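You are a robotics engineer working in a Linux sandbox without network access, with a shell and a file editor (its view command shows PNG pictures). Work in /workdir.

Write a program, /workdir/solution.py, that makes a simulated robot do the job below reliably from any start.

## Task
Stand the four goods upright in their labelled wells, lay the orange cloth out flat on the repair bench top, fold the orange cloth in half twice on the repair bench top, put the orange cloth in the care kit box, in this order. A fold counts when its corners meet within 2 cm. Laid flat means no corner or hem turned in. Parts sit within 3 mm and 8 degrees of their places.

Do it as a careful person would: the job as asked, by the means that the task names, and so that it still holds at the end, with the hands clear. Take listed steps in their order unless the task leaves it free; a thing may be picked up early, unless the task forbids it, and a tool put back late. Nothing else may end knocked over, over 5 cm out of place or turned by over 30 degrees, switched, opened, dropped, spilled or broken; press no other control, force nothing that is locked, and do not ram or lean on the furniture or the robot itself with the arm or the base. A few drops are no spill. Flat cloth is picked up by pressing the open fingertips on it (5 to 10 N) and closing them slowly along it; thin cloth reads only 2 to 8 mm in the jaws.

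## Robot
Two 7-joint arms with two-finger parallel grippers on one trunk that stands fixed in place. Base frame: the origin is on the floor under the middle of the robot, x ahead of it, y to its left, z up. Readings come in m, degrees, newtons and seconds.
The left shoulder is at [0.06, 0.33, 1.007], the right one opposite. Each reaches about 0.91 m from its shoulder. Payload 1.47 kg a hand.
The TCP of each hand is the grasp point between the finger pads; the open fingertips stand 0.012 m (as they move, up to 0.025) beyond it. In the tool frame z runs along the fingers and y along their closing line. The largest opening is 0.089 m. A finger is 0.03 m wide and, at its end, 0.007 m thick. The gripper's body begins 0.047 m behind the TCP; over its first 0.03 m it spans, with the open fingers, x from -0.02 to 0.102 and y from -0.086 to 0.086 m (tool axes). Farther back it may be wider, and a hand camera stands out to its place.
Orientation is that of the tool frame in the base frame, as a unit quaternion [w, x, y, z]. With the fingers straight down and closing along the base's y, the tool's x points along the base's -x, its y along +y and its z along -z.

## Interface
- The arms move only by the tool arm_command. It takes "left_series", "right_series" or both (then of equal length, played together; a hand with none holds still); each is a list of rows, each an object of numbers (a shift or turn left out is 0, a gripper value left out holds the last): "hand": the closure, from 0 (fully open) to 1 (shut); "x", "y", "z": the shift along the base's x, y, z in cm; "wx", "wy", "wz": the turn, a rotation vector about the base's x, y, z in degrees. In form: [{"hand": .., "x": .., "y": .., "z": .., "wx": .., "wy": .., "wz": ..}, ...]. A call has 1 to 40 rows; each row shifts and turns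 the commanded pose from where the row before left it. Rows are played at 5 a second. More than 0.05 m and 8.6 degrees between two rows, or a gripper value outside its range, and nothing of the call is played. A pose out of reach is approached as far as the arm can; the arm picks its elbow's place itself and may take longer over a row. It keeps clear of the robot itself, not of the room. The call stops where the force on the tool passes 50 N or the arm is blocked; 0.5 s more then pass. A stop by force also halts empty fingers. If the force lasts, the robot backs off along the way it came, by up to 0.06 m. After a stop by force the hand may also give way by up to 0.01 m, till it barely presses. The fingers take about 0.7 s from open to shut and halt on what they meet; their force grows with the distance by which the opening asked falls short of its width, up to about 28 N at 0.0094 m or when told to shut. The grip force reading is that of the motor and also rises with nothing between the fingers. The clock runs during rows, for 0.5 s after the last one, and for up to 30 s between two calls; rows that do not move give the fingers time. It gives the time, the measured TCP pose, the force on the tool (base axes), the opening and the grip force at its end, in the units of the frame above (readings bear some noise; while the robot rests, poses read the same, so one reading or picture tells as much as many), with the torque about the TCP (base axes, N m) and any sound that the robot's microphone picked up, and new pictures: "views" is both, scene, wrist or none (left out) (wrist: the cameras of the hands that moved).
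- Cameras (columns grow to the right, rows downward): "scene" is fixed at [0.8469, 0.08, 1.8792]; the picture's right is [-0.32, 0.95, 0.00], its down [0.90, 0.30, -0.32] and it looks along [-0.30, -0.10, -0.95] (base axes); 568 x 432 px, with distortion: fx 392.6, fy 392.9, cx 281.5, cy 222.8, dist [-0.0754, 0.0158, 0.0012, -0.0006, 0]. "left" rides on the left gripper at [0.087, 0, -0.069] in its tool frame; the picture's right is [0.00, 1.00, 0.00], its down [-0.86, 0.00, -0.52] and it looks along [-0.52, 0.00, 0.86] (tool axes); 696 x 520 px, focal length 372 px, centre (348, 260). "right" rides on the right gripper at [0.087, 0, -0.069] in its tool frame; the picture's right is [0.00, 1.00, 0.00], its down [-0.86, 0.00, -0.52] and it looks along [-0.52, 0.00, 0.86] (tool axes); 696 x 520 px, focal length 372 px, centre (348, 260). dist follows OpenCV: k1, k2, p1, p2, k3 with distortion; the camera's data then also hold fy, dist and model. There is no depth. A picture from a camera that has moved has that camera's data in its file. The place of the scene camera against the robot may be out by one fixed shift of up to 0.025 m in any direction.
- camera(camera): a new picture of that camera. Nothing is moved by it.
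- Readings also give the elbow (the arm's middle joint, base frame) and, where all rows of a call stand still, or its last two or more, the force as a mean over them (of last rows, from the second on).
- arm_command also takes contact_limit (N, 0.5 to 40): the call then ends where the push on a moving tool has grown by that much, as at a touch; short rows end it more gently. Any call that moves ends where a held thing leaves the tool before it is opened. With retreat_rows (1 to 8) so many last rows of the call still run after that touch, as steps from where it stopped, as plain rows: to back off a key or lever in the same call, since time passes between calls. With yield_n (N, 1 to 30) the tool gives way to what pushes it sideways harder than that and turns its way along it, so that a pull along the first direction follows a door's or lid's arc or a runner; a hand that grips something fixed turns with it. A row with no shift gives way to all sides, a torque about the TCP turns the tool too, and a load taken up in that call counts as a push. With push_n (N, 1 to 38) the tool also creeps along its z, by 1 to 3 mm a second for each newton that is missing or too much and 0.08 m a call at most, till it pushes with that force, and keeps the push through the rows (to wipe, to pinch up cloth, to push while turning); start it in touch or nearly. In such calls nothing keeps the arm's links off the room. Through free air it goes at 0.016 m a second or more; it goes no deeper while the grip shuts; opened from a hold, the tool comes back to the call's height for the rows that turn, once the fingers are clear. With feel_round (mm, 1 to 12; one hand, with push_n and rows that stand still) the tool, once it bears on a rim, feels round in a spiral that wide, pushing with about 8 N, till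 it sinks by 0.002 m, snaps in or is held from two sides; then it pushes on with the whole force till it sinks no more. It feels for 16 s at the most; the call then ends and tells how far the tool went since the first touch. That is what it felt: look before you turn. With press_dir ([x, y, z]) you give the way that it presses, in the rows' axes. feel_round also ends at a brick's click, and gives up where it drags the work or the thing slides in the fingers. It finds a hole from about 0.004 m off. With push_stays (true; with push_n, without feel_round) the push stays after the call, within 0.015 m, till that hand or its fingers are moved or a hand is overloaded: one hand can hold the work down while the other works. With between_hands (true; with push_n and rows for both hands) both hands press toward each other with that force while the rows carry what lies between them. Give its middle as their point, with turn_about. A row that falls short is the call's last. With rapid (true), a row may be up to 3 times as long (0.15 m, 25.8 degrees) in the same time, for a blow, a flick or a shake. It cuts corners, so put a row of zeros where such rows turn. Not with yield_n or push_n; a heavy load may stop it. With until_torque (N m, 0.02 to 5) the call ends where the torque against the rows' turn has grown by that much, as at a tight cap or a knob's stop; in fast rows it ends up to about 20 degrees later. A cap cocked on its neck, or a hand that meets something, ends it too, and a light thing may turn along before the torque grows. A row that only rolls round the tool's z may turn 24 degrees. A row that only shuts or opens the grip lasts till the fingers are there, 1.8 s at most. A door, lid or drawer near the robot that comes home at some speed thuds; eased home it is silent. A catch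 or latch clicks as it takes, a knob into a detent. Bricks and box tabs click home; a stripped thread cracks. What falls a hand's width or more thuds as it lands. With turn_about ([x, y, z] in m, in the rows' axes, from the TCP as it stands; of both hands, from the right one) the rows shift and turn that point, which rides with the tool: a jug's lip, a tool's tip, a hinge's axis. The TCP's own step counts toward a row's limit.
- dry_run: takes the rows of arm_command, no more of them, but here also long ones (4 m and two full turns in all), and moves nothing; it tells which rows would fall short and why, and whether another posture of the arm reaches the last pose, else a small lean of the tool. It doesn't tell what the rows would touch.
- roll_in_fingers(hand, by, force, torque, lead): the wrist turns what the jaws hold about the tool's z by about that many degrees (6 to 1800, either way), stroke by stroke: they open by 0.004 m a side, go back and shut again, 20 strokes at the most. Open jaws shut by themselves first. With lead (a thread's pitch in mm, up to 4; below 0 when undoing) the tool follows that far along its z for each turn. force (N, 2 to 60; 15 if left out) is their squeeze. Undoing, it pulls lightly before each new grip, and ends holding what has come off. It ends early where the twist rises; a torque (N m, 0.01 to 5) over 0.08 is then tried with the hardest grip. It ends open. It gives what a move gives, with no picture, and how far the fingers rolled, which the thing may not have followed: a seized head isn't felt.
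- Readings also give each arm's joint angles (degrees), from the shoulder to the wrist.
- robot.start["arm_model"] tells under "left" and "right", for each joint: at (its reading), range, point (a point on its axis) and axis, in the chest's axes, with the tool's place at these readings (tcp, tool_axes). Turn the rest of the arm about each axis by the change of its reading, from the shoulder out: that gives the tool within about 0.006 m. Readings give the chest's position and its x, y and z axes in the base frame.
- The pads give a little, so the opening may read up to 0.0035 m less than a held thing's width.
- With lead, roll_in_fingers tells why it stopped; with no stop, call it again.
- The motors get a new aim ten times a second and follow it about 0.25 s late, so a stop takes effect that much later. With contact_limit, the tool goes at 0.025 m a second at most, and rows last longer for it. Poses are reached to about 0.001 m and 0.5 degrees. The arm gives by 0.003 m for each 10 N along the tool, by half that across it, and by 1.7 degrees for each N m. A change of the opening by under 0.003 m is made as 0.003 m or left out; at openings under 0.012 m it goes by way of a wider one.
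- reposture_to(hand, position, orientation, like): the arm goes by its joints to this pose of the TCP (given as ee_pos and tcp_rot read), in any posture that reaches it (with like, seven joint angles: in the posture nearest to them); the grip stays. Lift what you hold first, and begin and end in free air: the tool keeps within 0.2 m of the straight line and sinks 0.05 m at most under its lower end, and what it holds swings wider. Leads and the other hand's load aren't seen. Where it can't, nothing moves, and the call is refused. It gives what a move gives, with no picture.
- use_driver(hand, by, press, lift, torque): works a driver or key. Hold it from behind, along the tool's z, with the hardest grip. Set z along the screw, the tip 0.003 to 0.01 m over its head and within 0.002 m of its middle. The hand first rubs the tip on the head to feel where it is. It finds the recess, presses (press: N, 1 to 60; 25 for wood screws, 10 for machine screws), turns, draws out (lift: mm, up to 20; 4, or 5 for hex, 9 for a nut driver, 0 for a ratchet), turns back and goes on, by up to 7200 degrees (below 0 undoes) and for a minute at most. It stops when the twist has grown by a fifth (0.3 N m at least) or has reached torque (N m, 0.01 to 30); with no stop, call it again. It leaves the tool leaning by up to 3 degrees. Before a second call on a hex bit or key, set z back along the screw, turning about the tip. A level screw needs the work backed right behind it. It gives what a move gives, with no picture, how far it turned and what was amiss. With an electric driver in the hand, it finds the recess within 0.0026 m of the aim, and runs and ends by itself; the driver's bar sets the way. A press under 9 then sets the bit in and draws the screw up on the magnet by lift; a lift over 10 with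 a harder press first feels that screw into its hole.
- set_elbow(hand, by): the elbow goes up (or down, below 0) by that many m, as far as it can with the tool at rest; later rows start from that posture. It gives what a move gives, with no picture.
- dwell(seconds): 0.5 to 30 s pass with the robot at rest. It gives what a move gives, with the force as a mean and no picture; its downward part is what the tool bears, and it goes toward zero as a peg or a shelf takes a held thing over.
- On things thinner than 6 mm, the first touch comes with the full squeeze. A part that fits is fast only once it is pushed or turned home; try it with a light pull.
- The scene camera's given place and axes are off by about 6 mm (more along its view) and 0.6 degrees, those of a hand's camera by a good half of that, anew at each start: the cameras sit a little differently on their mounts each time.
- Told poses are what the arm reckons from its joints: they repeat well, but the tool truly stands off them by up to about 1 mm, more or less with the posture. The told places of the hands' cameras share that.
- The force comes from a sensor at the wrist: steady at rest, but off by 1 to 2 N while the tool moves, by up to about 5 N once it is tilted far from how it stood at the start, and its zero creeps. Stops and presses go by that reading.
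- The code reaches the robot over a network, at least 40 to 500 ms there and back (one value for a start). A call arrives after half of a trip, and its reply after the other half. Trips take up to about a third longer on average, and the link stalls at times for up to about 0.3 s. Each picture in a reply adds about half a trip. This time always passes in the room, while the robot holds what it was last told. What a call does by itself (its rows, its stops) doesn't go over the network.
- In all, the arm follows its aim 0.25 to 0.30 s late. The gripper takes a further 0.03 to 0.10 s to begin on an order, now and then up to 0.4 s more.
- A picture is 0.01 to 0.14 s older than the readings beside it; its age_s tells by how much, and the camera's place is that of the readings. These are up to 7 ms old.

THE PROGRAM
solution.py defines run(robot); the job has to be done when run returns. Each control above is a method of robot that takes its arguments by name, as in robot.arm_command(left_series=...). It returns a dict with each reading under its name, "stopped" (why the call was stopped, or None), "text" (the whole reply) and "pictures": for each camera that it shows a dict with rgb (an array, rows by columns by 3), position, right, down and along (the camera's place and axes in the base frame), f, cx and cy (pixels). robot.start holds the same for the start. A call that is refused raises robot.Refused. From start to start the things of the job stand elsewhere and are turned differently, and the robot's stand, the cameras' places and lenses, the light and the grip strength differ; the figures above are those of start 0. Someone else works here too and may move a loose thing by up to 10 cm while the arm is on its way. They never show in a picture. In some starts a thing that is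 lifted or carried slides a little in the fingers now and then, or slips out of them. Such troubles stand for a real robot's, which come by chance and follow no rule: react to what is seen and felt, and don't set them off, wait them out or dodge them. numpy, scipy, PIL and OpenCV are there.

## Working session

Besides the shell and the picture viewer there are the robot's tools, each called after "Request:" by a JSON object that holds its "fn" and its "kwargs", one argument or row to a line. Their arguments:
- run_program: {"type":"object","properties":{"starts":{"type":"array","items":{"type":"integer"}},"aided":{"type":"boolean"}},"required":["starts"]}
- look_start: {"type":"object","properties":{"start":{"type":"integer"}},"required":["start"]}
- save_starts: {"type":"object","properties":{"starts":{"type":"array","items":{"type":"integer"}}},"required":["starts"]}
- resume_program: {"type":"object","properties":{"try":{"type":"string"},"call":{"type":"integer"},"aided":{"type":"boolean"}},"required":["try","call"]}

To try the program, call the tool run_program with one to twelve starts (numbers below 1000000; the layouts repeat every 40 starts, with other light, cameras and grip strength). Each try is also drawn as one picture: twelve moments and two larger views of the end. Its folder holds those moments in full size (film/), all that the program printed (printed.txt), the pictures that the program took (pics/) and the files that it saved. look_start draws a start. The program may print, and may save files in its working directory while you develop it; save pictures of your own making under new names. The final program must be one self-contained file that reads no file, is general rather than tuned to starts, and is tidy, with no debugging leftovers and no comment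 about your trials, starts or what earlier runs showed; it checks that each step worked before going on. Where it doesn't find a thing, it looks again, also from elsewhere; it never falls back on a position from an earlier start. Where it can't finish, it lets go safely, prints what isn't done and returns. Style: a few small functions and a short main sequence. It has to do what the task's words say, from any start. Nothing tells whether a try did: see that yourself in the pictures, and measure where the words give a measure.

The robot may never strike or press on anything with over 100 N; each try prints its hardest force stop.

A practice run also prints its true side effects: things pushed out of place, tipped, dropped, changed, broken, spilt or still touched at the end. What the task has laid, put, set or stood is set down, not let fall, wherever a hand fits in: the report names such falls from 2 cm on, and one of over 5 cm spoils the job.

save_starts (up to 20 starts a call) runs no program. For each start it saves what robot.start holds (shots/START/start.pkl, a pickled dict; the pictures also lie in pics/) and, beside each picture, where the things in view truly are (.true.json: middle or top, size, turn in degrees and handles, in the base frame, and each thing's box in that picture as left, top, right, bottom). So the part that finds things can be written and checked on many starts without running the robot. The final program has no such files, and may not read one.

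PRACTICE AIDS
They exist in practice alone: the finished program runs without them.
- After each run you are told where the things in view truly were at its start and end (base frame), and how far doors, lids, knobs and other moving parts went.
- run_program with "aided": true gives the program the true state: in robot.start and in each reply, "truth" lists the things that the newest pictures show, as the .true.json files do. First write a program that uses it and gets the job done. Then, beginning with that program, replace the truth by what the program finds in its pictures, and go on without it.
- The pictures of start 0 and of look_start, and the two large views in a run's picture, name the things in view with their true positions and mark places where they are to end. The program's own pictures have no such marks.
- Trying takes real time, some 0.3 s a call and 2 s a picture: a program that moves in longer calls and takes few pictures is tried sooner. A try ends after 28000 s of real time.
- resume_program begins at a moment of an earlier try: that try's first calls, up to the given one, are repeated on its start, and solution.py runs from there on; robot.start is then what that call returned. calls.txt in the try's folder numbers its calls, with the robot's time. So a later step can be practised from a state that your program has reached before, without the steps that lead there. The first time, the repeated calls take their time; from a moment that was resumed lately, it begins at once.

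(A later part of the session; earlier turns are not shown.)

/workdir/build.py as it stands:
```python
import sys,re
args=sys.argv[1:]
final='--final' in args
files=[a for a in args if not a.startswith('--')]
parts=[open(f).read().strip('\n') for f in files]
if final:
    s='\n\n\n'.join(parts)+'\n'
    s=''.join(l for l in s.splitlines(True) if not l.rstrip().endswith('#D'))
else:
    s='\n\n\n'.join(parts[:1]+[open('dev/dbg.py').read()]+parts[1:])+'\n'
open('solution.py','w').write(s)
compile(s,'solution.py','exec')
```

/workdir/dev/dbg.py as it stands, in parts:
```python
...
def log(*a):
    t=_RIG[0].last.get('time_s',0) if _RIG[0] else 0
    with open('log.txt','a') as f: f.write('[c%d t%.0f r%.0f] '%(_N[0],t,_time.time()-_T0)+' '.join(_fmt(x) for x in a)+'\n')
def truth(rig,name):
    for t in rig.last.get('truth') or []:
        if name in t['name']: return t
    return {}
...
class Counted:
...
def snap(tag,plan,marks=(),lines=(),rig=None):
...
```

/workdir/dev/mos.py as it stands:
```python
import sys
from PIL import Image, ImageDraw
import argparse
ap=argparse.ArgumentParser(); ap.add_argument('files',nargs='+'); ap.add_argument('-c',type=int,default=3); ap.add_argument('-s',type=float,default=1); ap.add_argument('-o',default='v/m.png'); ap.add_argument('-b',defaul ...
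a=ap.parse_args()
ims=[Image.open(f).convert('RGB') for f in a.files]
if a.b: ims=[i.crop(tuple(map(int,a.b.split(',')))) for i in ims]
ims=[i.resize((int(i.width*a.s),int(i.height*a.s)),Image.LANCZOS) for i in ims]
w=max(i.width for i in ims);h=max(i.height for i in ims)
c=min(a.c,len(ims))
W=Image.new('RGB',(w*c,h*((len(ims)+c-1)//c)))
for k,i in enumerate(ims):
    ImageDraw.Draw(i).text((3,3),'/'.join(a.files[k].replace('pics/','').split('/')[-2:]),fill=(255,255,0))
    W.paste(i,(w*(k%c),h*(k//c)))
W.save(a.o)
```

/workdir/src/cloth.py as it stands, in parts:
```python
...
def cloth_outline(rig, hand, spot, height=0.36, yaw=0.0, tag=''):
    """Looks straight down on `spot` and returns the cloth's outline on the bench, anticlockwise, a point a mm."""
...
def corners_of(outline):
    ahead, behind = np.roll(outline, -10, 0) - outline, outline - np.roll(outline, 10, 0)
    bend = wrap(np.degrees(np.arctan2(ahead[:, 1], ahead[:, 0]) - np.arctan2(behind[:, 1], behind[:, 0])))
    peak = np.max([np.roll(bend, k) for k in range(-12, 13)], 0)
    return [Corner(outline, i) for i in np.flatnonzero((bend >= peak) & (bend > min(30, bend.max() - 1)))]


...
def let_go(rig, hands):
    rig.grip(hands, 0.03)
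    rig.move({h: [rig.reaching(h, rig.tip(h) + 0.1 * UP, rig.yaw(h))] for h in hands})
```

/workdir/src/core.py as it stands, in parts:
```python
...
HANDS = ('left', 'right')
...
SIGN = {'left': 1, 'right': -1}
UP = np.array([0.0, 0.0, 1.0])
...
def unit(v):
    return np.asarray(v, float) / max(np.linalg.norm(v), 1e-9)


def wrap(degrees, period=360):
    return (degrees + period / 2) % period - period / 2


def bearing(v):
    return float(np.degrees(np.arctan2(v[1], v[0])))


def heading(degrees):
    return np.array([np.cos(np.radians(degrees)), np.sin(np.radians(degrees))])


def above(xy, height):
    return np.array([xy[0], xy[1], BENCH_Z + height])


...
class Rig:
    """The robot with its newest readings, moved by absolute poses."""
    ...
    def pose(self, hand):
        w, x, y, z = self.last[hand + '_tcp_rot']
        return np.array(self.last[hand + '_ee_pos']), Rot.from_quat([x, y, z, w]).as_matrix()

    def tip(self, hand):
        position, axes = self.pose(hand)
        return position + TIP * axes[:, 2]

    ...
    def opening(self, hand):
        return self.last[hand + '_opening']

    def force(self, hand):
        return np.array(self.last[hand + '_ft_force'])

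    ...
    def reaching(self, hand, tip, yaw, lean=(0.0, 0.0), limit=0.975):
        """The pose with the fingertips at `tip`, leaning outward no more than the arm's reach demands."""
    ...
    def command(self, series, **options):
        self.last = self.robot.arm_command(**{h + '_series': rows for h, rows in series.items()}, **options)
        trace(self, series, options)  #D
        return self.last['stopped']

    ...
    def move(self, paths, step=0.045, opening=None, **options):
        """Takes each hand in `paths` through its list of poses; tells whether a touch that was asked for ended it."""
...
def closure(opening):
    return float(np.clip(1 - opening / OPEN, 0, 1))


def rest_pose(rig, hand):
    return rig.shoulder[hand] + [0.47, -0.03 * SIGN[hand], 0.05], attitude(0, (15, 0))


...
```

```bash
cd /workdir; D=$(ls -d runs/009*); cut -c1-220 $D/log.txt; python3 dev/mos.py $(ls $D/pics/*t.png | tail -5 | head -4) $D/o_*.png -c 3 -s 0.7
```

```text
[c2 t96 r170] [0.4903, -0.0931] 92.9328 [0.1559, 0.1488] 0.1250
[c2 t96 r170] [0.6426, -0.0704] 98.9384 [0.0966, 0.1566] 0.1045
[c2 t96 r170] [0.6997, 0.0763] 78.4250 [0.0896, 0.0788] 0.0912
[c2 t96 r170] [0.5199, 0.1606] 105.5802 [0.0177, 0.0404] 0.0182
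[c2 t96 r170] [0.4779, 0.1173] 124.4583 [0.031, 0.0213] 0.0037
[c2 t96 r170] [0.4991, 0.1477] 120.4701 [0.0224, 0.0125] 0.0036
[c2 t96 r170] [0.6518, 0.0064] 150.6149 [0.0147, 0.0187] 0.0000
[c5 t105 r190] pinch left [0.6779, 0.0732] 8.1832 [0.0, 0.0] [0.6791, 0.0731, 0.7612] 0.0015 [0.1, 0.0, 6.9]
[c6 t112 r222] pinch right [0.6269, -0.055] -44.3020 [0.0, 0.0] [0.6278, -0.0543, 0.7606] 0.0000 [-1.4, -0.7, 7.4]
[c8 t117 r248] hang3 0.1100 [-0.3, 0.3, -0.8] [-0.2, 0.1, 0.2] [[0.595, 0.17, 0.88], [0.497, 0.08, 0.761], [0.563, 0.138, 0.86], [0.577, 0.134, 1.074]]
[c9 t118 r253] hang3 0.1200 [-0.1, 0.2, -0.6] [-0.4, 0.1, 0.1] [[0.591, 0.17, 0.876], [0.495, 0.087, 0.761], [0.559, 0.142, 0.859], [0.576, 0.144, 1.074]]
[c10 t119 r257] hang3 0.1300 [-0.3, 0.4, -0.6] [-0.2, 0.0, 0.2] [[0.593, 0.18, 0.876], [0.496, 0.097, 0.761], [0.562, 0.153, 0.858], [0.577, 0.154, 1.073]]
[c11 t120 r262] hang3 0.1350 [0.1, 0.1, -0.6] [-0.3, 0.0, 0.3] [[0.592, 0.183, 0.876], [0.496, 0.107, 0.761], [0.561, 0.156, 0.86], [0.577, 0.159, 1.075]]
[c12 t122 r267] hang3 0.1400 [0.0, 0.5, -0.7] [-0.2, -0.2, 0.3] [[0.591, 0.189, 0.875], [0.496, 0.104, 0.761], [0.561, 0.161, 0.858], [0.577, 0.164, 1.073]]
[c13 t123 r271] hang3 0.1450 [-0.1, 0.4, -0.7] [-0.2, 0.1, 0.1] [[0.591, 0.192, 0.877], [0.497, 0.116, 0.761], [0.562, 0.165, 0.86], [0.577, 0.169, 1.075]]
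[c14 t124 r275] hang3 0.1500 [0.0, -0.2, -1.0] [-0.2, 0.0, 0.2] [[0.592, 0.199, 0.875], [0.496, 0.114, 0.761], [0.563, 0.171, 0.858], [0.577, 0.174, 1.073]]
[c21 t141 r336] flat true [[0.662, 0.154, 0.767], [0.445, 0.105, 0.733], [0.563, 0.123, 0.768], [0.778, 0.166, 0.761]] open 0.4300 top 0.7910
```

View /workdir/v/m.png

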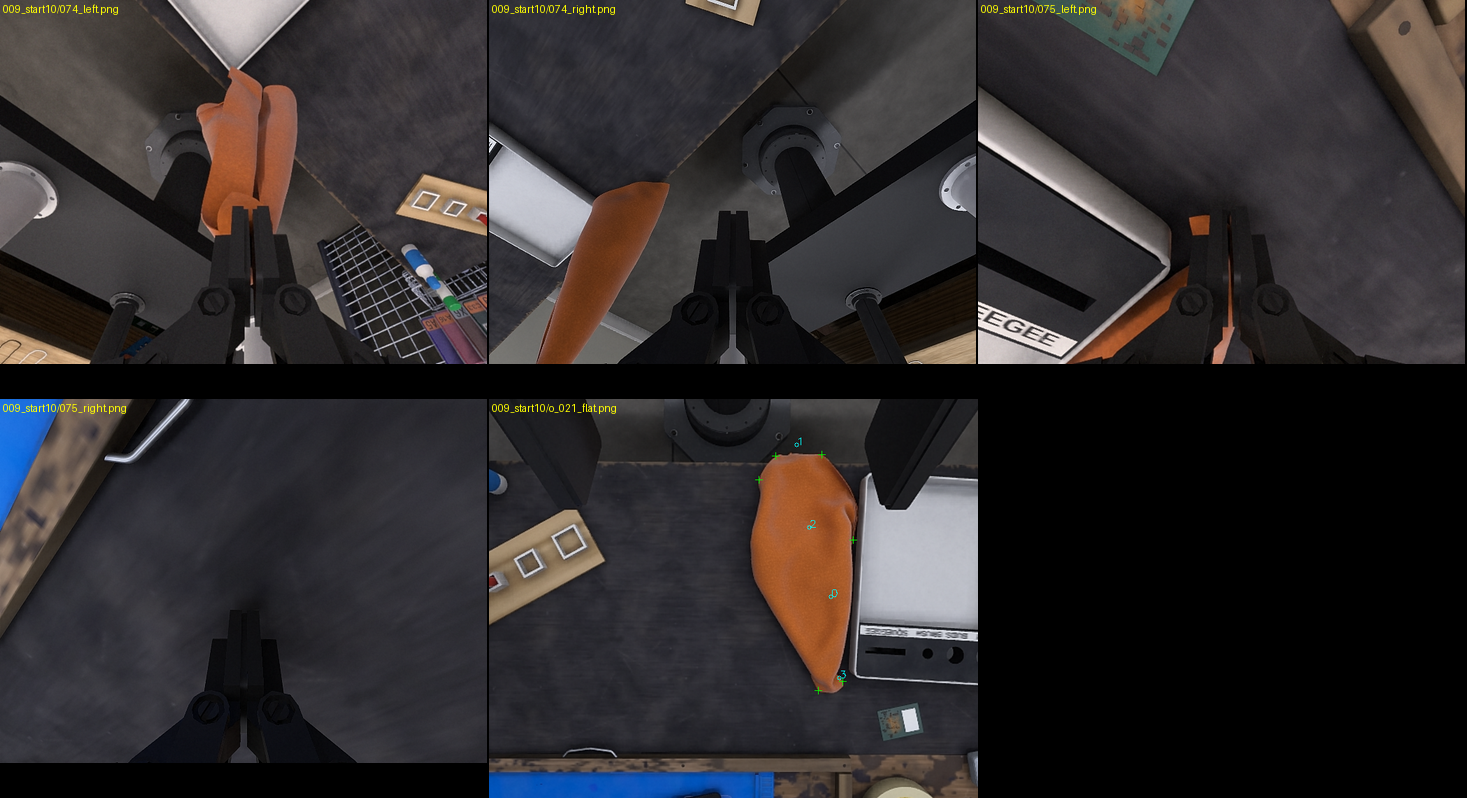

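```bash
cd /workdir && cat > dev/t2.py <<'E'
def pinch1(rig, hand, xy, yaw, width, n=4, lean=0, force=7, tiny=0.0):
    p, a = rig.reaching(hand, above(xy, 0.006), yaw, lean*heading(yaw), limit=0.985)
    p = p + UP * 0.015 * abs(a[2, 0])
    rig.move({hand: [(p + 0.04*UP, a), (p, a)]}, opening=width, step=0.035)
    t=rig.last['time_s']
    rig.command({hand: [{}] * 2 + [{'hand': closure(w), 'wz': tiny} for w in np.linspace(width, 0, n+1)[1:]]}, push_n=force)
    log('pinch', hand, xy, yaw, width, n, lean, '->', rig.tip(hand), rig.opening(hand), rig.force(hand), 'dt', rig.last['time_s']-t)
    return rig.opening(hand) > 0.001

def run(robot):
    rig = Rig(Counted(robot))
    yc = 0.015
    c = cloth_outline(rig, 'right', np.array([0.64, yc]))
    cs = sorted(corners_of(c), key=lambda k: -k.score)
    C = np.array(truth(rig,'cloth')['own_corners'])[:,:2]
    a = min(cs, key=lambda k: np.linalg.norm(k.point-C[3])); b = min(cs, key=lambda k: np.linalg.norm(k.point-C[2]))
    rig.move({'left':[rig.reaching('left',above(a.point,0.1),50)],'right':[rig.reaching('right',above(b.point-[0,0.05],0.1),-90)]})
    for h,k,o in (('left',a,225),('right',b,135)):
        for ins in (0.028,0.034,0.04):
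            if pinch1(rig,h,k.point+ins*k.inward,wrap(bearing(k.inward)+o),0.035): break
    yl, yr = 90, -90
    def both(x, h, w, yl, yr): return {'left': [rig.reaching('left', above((x, yc + w), h), yl)], 'right': [rig.reaching('right', above((x, yc - w), h), yr)]}
    rig.move(both(0.58, 0.34, 0.10, yl, yr), step=0.03)
    for w in (0.115,0.125,0.13,0.135,0.14,0.145,0.15):
        rig.move(both(0.58, 0.34, w, yl, yr), step=0.03)
        log('hang3', w, rig.force('left'), rig.force('right'), truth(rig,'cloth').get('own_corners'))
        if (rig.force('right')-rig.force('left'))[1]>2: break
    w-=0.003
    rig.move(both(0.49, 0.31, w, yl, yr), step=0.02, views='wrist')
    a, b, c = both(0.72, 0.08, w, yl, yr), both(0.765, 0.03, w, yl, yr), both(0.785, 0.008, w, yl, yr)
    rig.move({h: a[h] + b[h] + c[h] for h in HANDS}, step=0.025, views='wrist')
    let_go(rig, HANDS)
    rig.move({'left': [rest_pose(rig, 'left')]})
    c = cloth_outline(rig, 'right', np.array([0.64, yc]))
    snap('flat', rig.plan, [k.point for k in corners_of(c)], [], rig)
    if truth(rig,'cloth')['lies_open']<0.8: return
    tests=[(90,0.02,0.04,1,0,0),(0,0.03,0.025,3,0,0.3),(45,0.022,0.03,2,0,0),(90,0.012,0.04,4,0,0.3),(45,0.03,0.04,2,15,0),(45,0.03,0.04,2,25,0),(45,0.03,0.015,1,0,0),(0,0.02,0.015,1,0,0)]
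    rig.move({'left':[rig.reaching('left',above((0.53,yc+0.14),0.1),0)],'right':[rig.reaching('right',above((0.53,yc-0.14),0.1),0)]})
    for i,(off,ins,w,n,lean,tiny) in enumerate(tests):
        h=HANDS[i%2]; k=i%2
        C = np.array(truth(rig,'cloth')['own_corners'])[:,:2]
        inward=unit(C.mean(0)-C[k])
        pinch1(rig,h,C[k]+ins*inward,bearing(inward)+SIGN[h]*off,w,n,lean,7,tiny)
        c1=np.array(truth(rig,'cloth')['own_corners'][k])
        p,a=rig.pose(h)
        try:
            rig.move({h:[(p+np.r_[inward*0.02,0.06],a)]},step=0.03,views='wrist')
        except Trouble: pass
        c2=np.array(truth(rig,'cloth')['own_corners'][k])-rig.tip(h); o=rig.opening(h)
        rig.move({h:[(p+0.004*UP,a)]},step=0.03)
        let_go(rig,[h])
        log('TEST',tests[i],'shift',c1[:2]-C[k],'lifted',c2,o,'after',np.array(truth(rig,'cloth')['own_corners'][k])-np.r_[C[k],0.761])
    rig.move({'left': [rest_pose(rig, 'left')]})
    c = cloth_outline(rig, 'right', np.array([0.64, yc]))
    snap('flat', rig.plan, [k.point for k in corners_of(c)], [], rig)
E
python3 build.py src/core.py src/cloth.py dev/t2.py
```

```text
(no output)
```

Request:
{"fn": "resume_program", "kwargs": {
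  "try": "008_start10",
  "call": 38,
  "aided": true
}}

```text
start 10: the program ran to its end; ended at 144 s after 19 calls; force stops 0; side effects: none; picture: runs/010_start10/film.png
truly, at the start (base frame, m): screen spray middle [0.505, -0.316, 0.808], turned 73.0 degrees; green tube of cotton buds middle [0.501, -0.43, 0.801], turned -67.0 degrees; red dust brush middle [0.642, -0.309, 0.815], turned -61.0 degrees; yellow felt squeegee middle [0.675, -0.369, 0.802], turned -61.0 degrees; orange cloth middle [0.613, 0.015, 0.777], its own corners [[0.577, -0.013, 0.761], [0.651, -0.088, 0.761], [0.57, -0.046, 0.769], [0.63, 0.166, 0.762]], 27% lying open; repair bench top top [0.825, 0.26, 0.76], turned -90.0 degrees; care kit box top [0.615, 0.28, 0.764], turned -90.0 degrees; bagged phone case middle [0.587, -0.823, 0.903], turned 160.0 degrees; bagged phone case middle [0.625, -0.823, 0.903], turned 160.0 degrees; bagged phone case middle [0.663, -0.823, 0.903], turned 160.0 degrees
truly, at the end (base frame, m): screen spray middle [0.505, -0.316, 0.808], turned 73.0 degrees; green tube of cotton buds middle [0.501, -0.43, 0.801], turned -67.0 degrees; red dust brush middle [0.642, -0.309, 0.815], turned -61.0 degrees; yellow felt squeegee middle [0.675, -0.369, 0.802], turned -61.0 degrees; orange cloth middle [0.713, 0.004, 0.764], its own corners [[0.581, 0.137, 0.773], [0.592, -0.147, 0.769], [0.826, -0.128, 0.761], [0.791, 0.157, 0.776]], 78% lying open; repair bench top top [0.825, 0.26, 0.76], turned -90.0 degrees; care kit box top [0.606, 0.288, 0.764], turned -93.0 degrees; care kit box middle [0.642, 0.286, 0.773], turned -93.0 degrees; phone main board middle [0.84, 0.26, 0.761], turned -78.0 degrees; job card middle [0.795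, 0.5, 0.76], turned -90.0 degrees
truly, parts that move: tweezers leg turns from 0 (shut) to 5 (open) degrees: -0 at the start, -0 to -0 on the way, -0 at the end
```

```bash
cd /workdir; D=$(ls -d runs/010*); cut -c1-240 $D/log.txt; python3 dev/mos.py $(ls $D/pics/*t.png | tail -11 | head -10) $D/o_*.png -c 4 -s 0.6
```

```text
[c5 t105 r26] pinch left [0.6717, 0.0736] 53.8467 0.0350 4 0 -> [0.673, 0.0739, 0.7611] 0.0021 [-1.8, 0.4, 7.6] dt 2.9000
[c7 t115 r61] pinch right [0.6227, -0.0507] -89.3074 0.0350 4 0 -> [0.6242, -0.0501, 0.7604] 0.0000 [-1.0, -0.2, 7.4] dt 7.9000
[c9 t119 r84] pinch right [0.6184, -0.0465] -89.3074 0.0350 4 0 -> [0.6186, -0.045, 0.7631] 0.0047 [-0.2, 1.3, 7.0] dt 3.1000
[c11 t124 r109] hang3 0.1150 [0.1, -0.1, -0.8] [-0.5, 0.1, 0.2] [[0.577, 0.124, 0.857], [0.567, -0.154, 0.899], [0.607, -0.13, 1.113], [0.58, 0.146, 1.111]]
[c12 t125 r113] hang3 0.1250 [0.2, -4.4, -0.4] [-0.4, 4.5, 0.2] [[0.577, 0.12, 0.859], [0.567, -0.156, 0.899], [0.604, -0.13, 1.119], [0.579, 0.153, 1.111]]
[c19 t144 r166] flat true [[0.581, 0.137, 0.773], [0.592, -0.147, 0.769], [0.826, -0.128, 0.761], [0.791, 0.157, 0.776]] open 0.7800 top 0.7890
```

View /workdir/v/m.png

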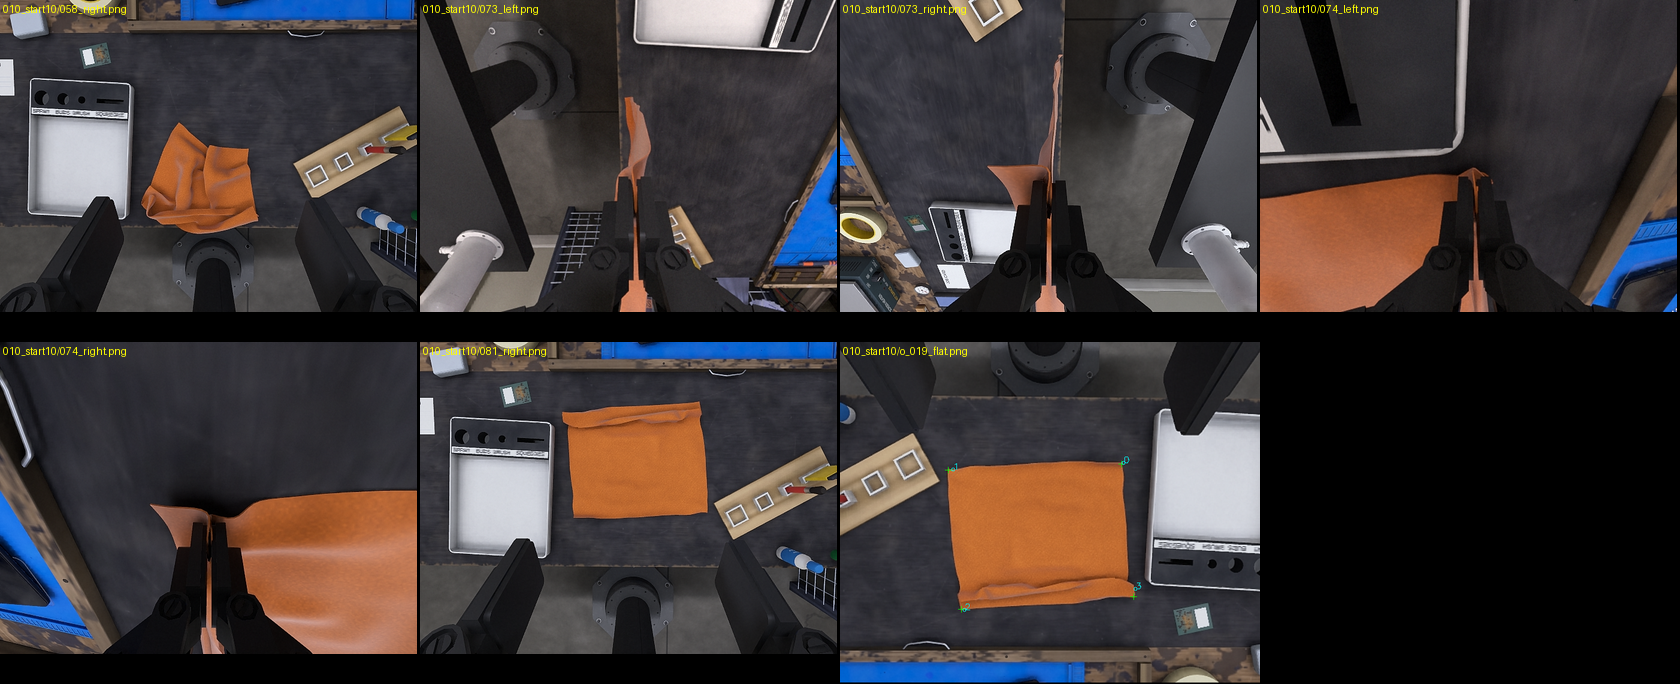

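```bash
cd /workdir && tail -2 runs/010_start10/calls.txt; cat > dev/t2.py <<'E'
def corners(rig): return np.array(truth(rig,'cloth')['own_corners'])
def pinch2(rig, spots, width, n=4, lean=0, force=7, tiny=0.0):
    P={}
    for hand,(xy,yaw) in spots.items():
        p, a = rig.reaching(hand, above(xy, 0.006), yaw, lean*heading(yaw), limit=0.985)
        p = p + UP * 0.015 * abs(a[2, 0])
        P[hand]=[(p + 0.04*UP, a), (p, a)]
    rig.move(P, opening=width, step=0.035)
    t=rig.last['time_s']
    rig.command({h: [{}] * 2 + [{'hand': closure(w), 'wz': tiny} for w in np.linspace(width, 0, n+1)[1:]] for h in spots}, push_n=force)
    return rig.last['time_s']-t

def run(robot):
    rig = Rig(Counted(robot))
    yc = 0.0
    tests=[(90,0.015,0.04,1,0,0,7),(90,0.02,0.025,3,0,0.3,7),(0,0.03,0.025,3,0,0.3,7),(90,0.012,0.04,4,0,0.3,5),(45,0.022,0.02,2,0,0.3,7),(90,0.02,0.04,4,15,0.3,7),(90,0.02,0.015,1,0,0,7),(0,0.03,0.04,4,25,0.3,7)]
    rig.move({'left':[rig.reaching('left',above((0.57,yc+0.14),0.1),0)],'right':[rig.reaching('right',above((0.57,yc-0.14),0.1),0)]})
    for i,(off,ins,w,n,lean,tiny,force) in enumerate(tests):
        C = corners(rig)
        inward=[unit((C.mean(0)-C[k])[:2]) for k in (0,1)]
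        dt=pinch2(rig,{h:(C[k,:2]+ins*inward[k],bearing(inward[k])+SIGN[h]*off) for k,h in enumerate(HANDS)},w,n,lean,force,tiny)
        C1=corners(rig); P={h:rig.pose(h) for h in HANDS}; info={h:(rig.tip(h)[2],rig.opening(h),rig.force(h)[2]) for h in HANDS}
        try:
            rig.move({h:[(P[h][0]+[0.02,0,0.06],P[h][1])] for h in HANDS},step=0.03,views='wrist')
        except Trouble: pass
        C2=corners(rig); T={h:rig.tip(h) for h in HANDS}
        rig.move({h:[(P[h][0]+[0,0,0.004],P[h][1])] for h in HANDS},step=0.03)
        if i%2: rig.command({h: [{}] + [{'hand': closure(v), 'wz':0.3} for v in (0.015,0.03,0.045)] for h in HANDS}, push_n=3)
        let_go(rig,HANDS)
        C3=corners(rig)
        log('TEST',str(tests[i]),'dt',dt,'open',truth(rig,'cloth')['lies_open'])
        for k,h in enumerate(HANDS): log('   ',info[h],'shift',C1[k]-C[k],'lifted',np.round(C2[k]-T[h],3),'after',C3[k]-np.r_[C[k,:2],0.761])
        if i in (3,7):
            rig.move({'left': [rest_pose(rig, 'left')]})
            c = cloth_outline(rig, 'right', np.array([0.64, yc]))
            snap('flat', rig.plan, [k.point for k in corners_of(c)], [], rig)
            rig.move({'left':[rig.reaching('left',above((0.57,yc+0.14),0.1),0)],'right':[rig.reaching('right',above((0.57,yc-0.14),0.1),0)]})
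E
sed -i 's/rig.grip(hands, 0.03)/rig.grip(hands, 0.045)/' src/cloth.py
python3 build.py src/core.py src/cloth.py dev/t2.py
```

```text
56 143.5 s arm_command
57 143.6 s camera
```

Request:
{"fn": "resume_program", "kwargs": {
  "try": "010_start10",
  "call": 56,
  "aided": true
}}

```text
start 10: the program ran to its end; ended at 261 s after 61 calls; force stops 0; side effects: none; picture: runs/011_start10/film.png
truly, at the start (base frame, m): screen spray middle [0.505, -0.316, 0.808], turned 73.0 degrees; green tube of cotton buds middle [0.501, -0.43, 0.801], turned -67.0 degrees; red dust brush middle [0.642, -0.309, 0.815], turned -61.0 degrees; yellow felt squeegee middle [0.675, -0.369, 0.802], turned -61.0 degrees; orange cloth middle [0.613, 0.015, 0.777], its own corners [[0.577, -0.013, 0.761], [0.651, -0.088, 0.761], [0.57, -0.046, 0.769], [0.63, 0.166, 0.762]], 27% lying open; repair bench top top [0.825, 0.26, 0.76], turned -90.0 degrees; care kit box top [0.615, 0.28, 0.764], turned -90.0 degrees; bagged phone case middle [0.587, -0.823, 0.903], turned 160.0 degrees; bagged phone case middle [0.625, -0.823, 0.903], turned 160.0 degrees; bagged phone case middle [0.663, -0.823, 0.903], turned 160.0 degrees
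truly, at the end (base frame, m): screen spray middle [0.505, -0.316, 0.808], turned 73.0 degrees; green tube of cotton buds middle [0.501, -0.43, 0.801], turned -67.0 degrees; red dust brush middle [0.644, -0.307, 0.815], turned -62.0 degrees; yellow felt squeegee middle [0.676, -0.367, 0.802], turned -62.0 degrees; orange cloth middle [0.669, -0.052, 0.763], its own corners [[0.512, 0.047, 0.777], [0.598, -0.179, 0.797], [0.832, -0.16, 0.761], [0.772, 0.12, 0.762]], 86% lying open; repair bench top top [0.825, 0.26, 0.76], turned -90.0 degrees; care kit box top [0.606, 0.288, 0.764], turned -93.0 degrees; goods stand middle [0.635, -0.291, 0.771], turned -62.0 degrees; care kit box middle [0.642, 0.286, 0.773], turned -93.0 degrees; phone main board middle [0.84, 0.26, 0.761], turned -78.0 degrees; screen cleaning sponge middle [0.9, 0.39, 0.77]; roll of masking tape middle [0.975, 0.255, 0.772], turned -90.0 degrees; opened phone middle [0.988, -0.071, 0.768], turned -78.0 degrees; job card middle [0.795, 0.5, 0.76], turned -90.0 degrees
truly, parts that move: tweezers leg turns from 0 (shut) to 5 (open) degrees: -0 at the start, -0 to -0 on the way, -0 at the end; holder clamp knob turns from 0 (shut) to 5400 (open) degrees: 0 at the start, 0 to 0 on the way, 0 at the end
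```

```bash
cd /workdir; D=$(ls -d runs/011*); cut -c1-240 $D/log.txt; python3 dev/mos.py $(ls $D/pics/*t.png | tail -18 ) $D/o_*.png -c 5 -s 0.55
```

```text
[c7 t158 r200] TEST (90, 0.015, 0.04, 1, 0, 0, 7) dt 2.0000 open 0.7900
[c7 t158 r200]     [0.7609, 0.0015, 8.2] shift [0.014, -0.01, 0.001] lifted [0.003, 0.003, 0.012] after [-0.004, -0.002, 0.011]
[c7 t158 r200]     [0.7602, 0.0021, 7.7] shift [0.012, 0.013, 0.002] lifted [0.003, -0.001, 0.01] after [-0.004, 0.006, 0.009]
[c14 t170 r237] TEST (90, 0.02, 0.025, 3, 0, 0.3, 7) dt 1.7000 open 0.8000
[c14 t170 r237]     [0.7607, 0.0, 4.4] shift [0.005, -0.011, -0.012] lifted [-0.039, 0.01, -0.047] after [-0.01, 0.003, 0.009]
[c14 t170 r237]     [0.7604, 0.0051, 7.3] shift [0.005, 0.006, -0.01] lifted [-0.006, -0.008, -0.006] after [0.002, 0.001, 0.0]
[c20 t183 r276] TEST (0, 0.03, 0.025, 3, 0, 0.3, 7) dt 1.7000 open 0.7800
[c20 t183 r276]     [0.7612, 0.0021, 6.5] shift [-0.001, -0.002, 0.003] lifted [-0.023, 0.022, 0.012] after [-0.035, -0.061, 0.009]
[c20 t183 r276]     [0.7597, 0.0, 5.4] shift [0.001, 0.001, 0.0] lifted [-0.056, -0.01, -0.048] after [-0.007, 0.002, 0.096]
[c27 t197 r323] TEST (90, 0.012, 0.04, 4, 0, 0.3, 5) dt 1.8000 open 0.8500
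[c27 t197 r323]     [0.7608, 0.0015, 5.8] shift [0.015, -0.001, -0.005] lifted [0.004, 0.006, 0.004] after [0.013, -0.001, 0.011]
[c27 t197 r323]     [0.7603, 0.0021, 4.4] shift [0.0, -0.013, -0.096] lifted [0.001, -0.015, -0.026] after [0.001, -0.033, 0.006]
[c30 t202 r332] flat true [[0.545, 0.076, 0.772], [0.584, -0.171, 0.767], [0.84, -0.149, 0.761], [0.791, 0.13, 0.763]] open 0.8500 top 0.7820
[c37 t215 r373] TEST (45, 0.022, 0.02, 2, 0, 0.3, 7) dt 1.4000 open 0.9100
[c37 t215 r373]     [0.7608, 0.0, 7.2] shift [0.005, 0.005, -0.008] lifted [-0.041, 0.022, -0.05] after [-0.021, 0.002, 0.007]
[c37 t215 r373]     [0.7624, 0.0011, 0.4] shift [0.001, 0.003, 0.003] lifted [-0.015, -0.015, -0.001] after [-0.007, -0.021, 0.018]
[c44 t228 r415] TEST (90, 0.02, 0.04, 4, 15, 0.3, 7) dt 1.8000 open 0.9400
[c44 t228 r415]     [0.7635, 0.0008, 7.1] shift [0.019, -0.01, -0.004] lifted [-0.039, -0.004, -0.046] after [-0.016, 0.003, 0.007]
[c44 t228 r415]     [0.7701, 0.0025, 3.7] shift [0.007, 0.014, -0.013] lifted [-0.005, -0.003, -0.005] after [0.0, 0.003, 0.01]
[c50 t238 r456] TEST (90, 0.02, 0.015, 1, 0, 0, 7) dt 1.8000 open 0.8800
[c50 t238 r456]     [0.7607, 0.0, 7.2] shift [0.007, -0.006, -0.008] lifted [-0.039, -0.021, -0.046] after [0.005, -0.026, 0.01]
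[c50 t238 r456]     [0.7728, 0.0021, 7.3] shift [0.005, 0.01, -0.004] lifted [-0.006, -0.007, -0.008] after [0.001, 0.002, 0.012]
[c57 t253 r506] TEST (0, 0.03, 0.04, 4, 25, 0.3, 7) dt 1.8000 open 0.8600
[c57 t253 r506]     [0.7663, 0.0029, 4.9] shift [0.013, -0.01, 0.005] lifted [-0.017, 0.009, 0.007] after [-0.001, -0.008, 0.016]
[c57 t253 r506]     [0.7716, 0.0029, 6.4] shift [0.008, 0.001, 0.015] lifted [-0.006, -0.031, 0.006] after [0.02, 0.008, 0.036]
[c60 t258 r513] flat true [[0.512, 0.047, 0.777], [0.598, -0.179, 0.797], [0.832, -0.16, 0.761], [0.772, 0.12, 0.762]] open 0.8600 top 0.7970
```

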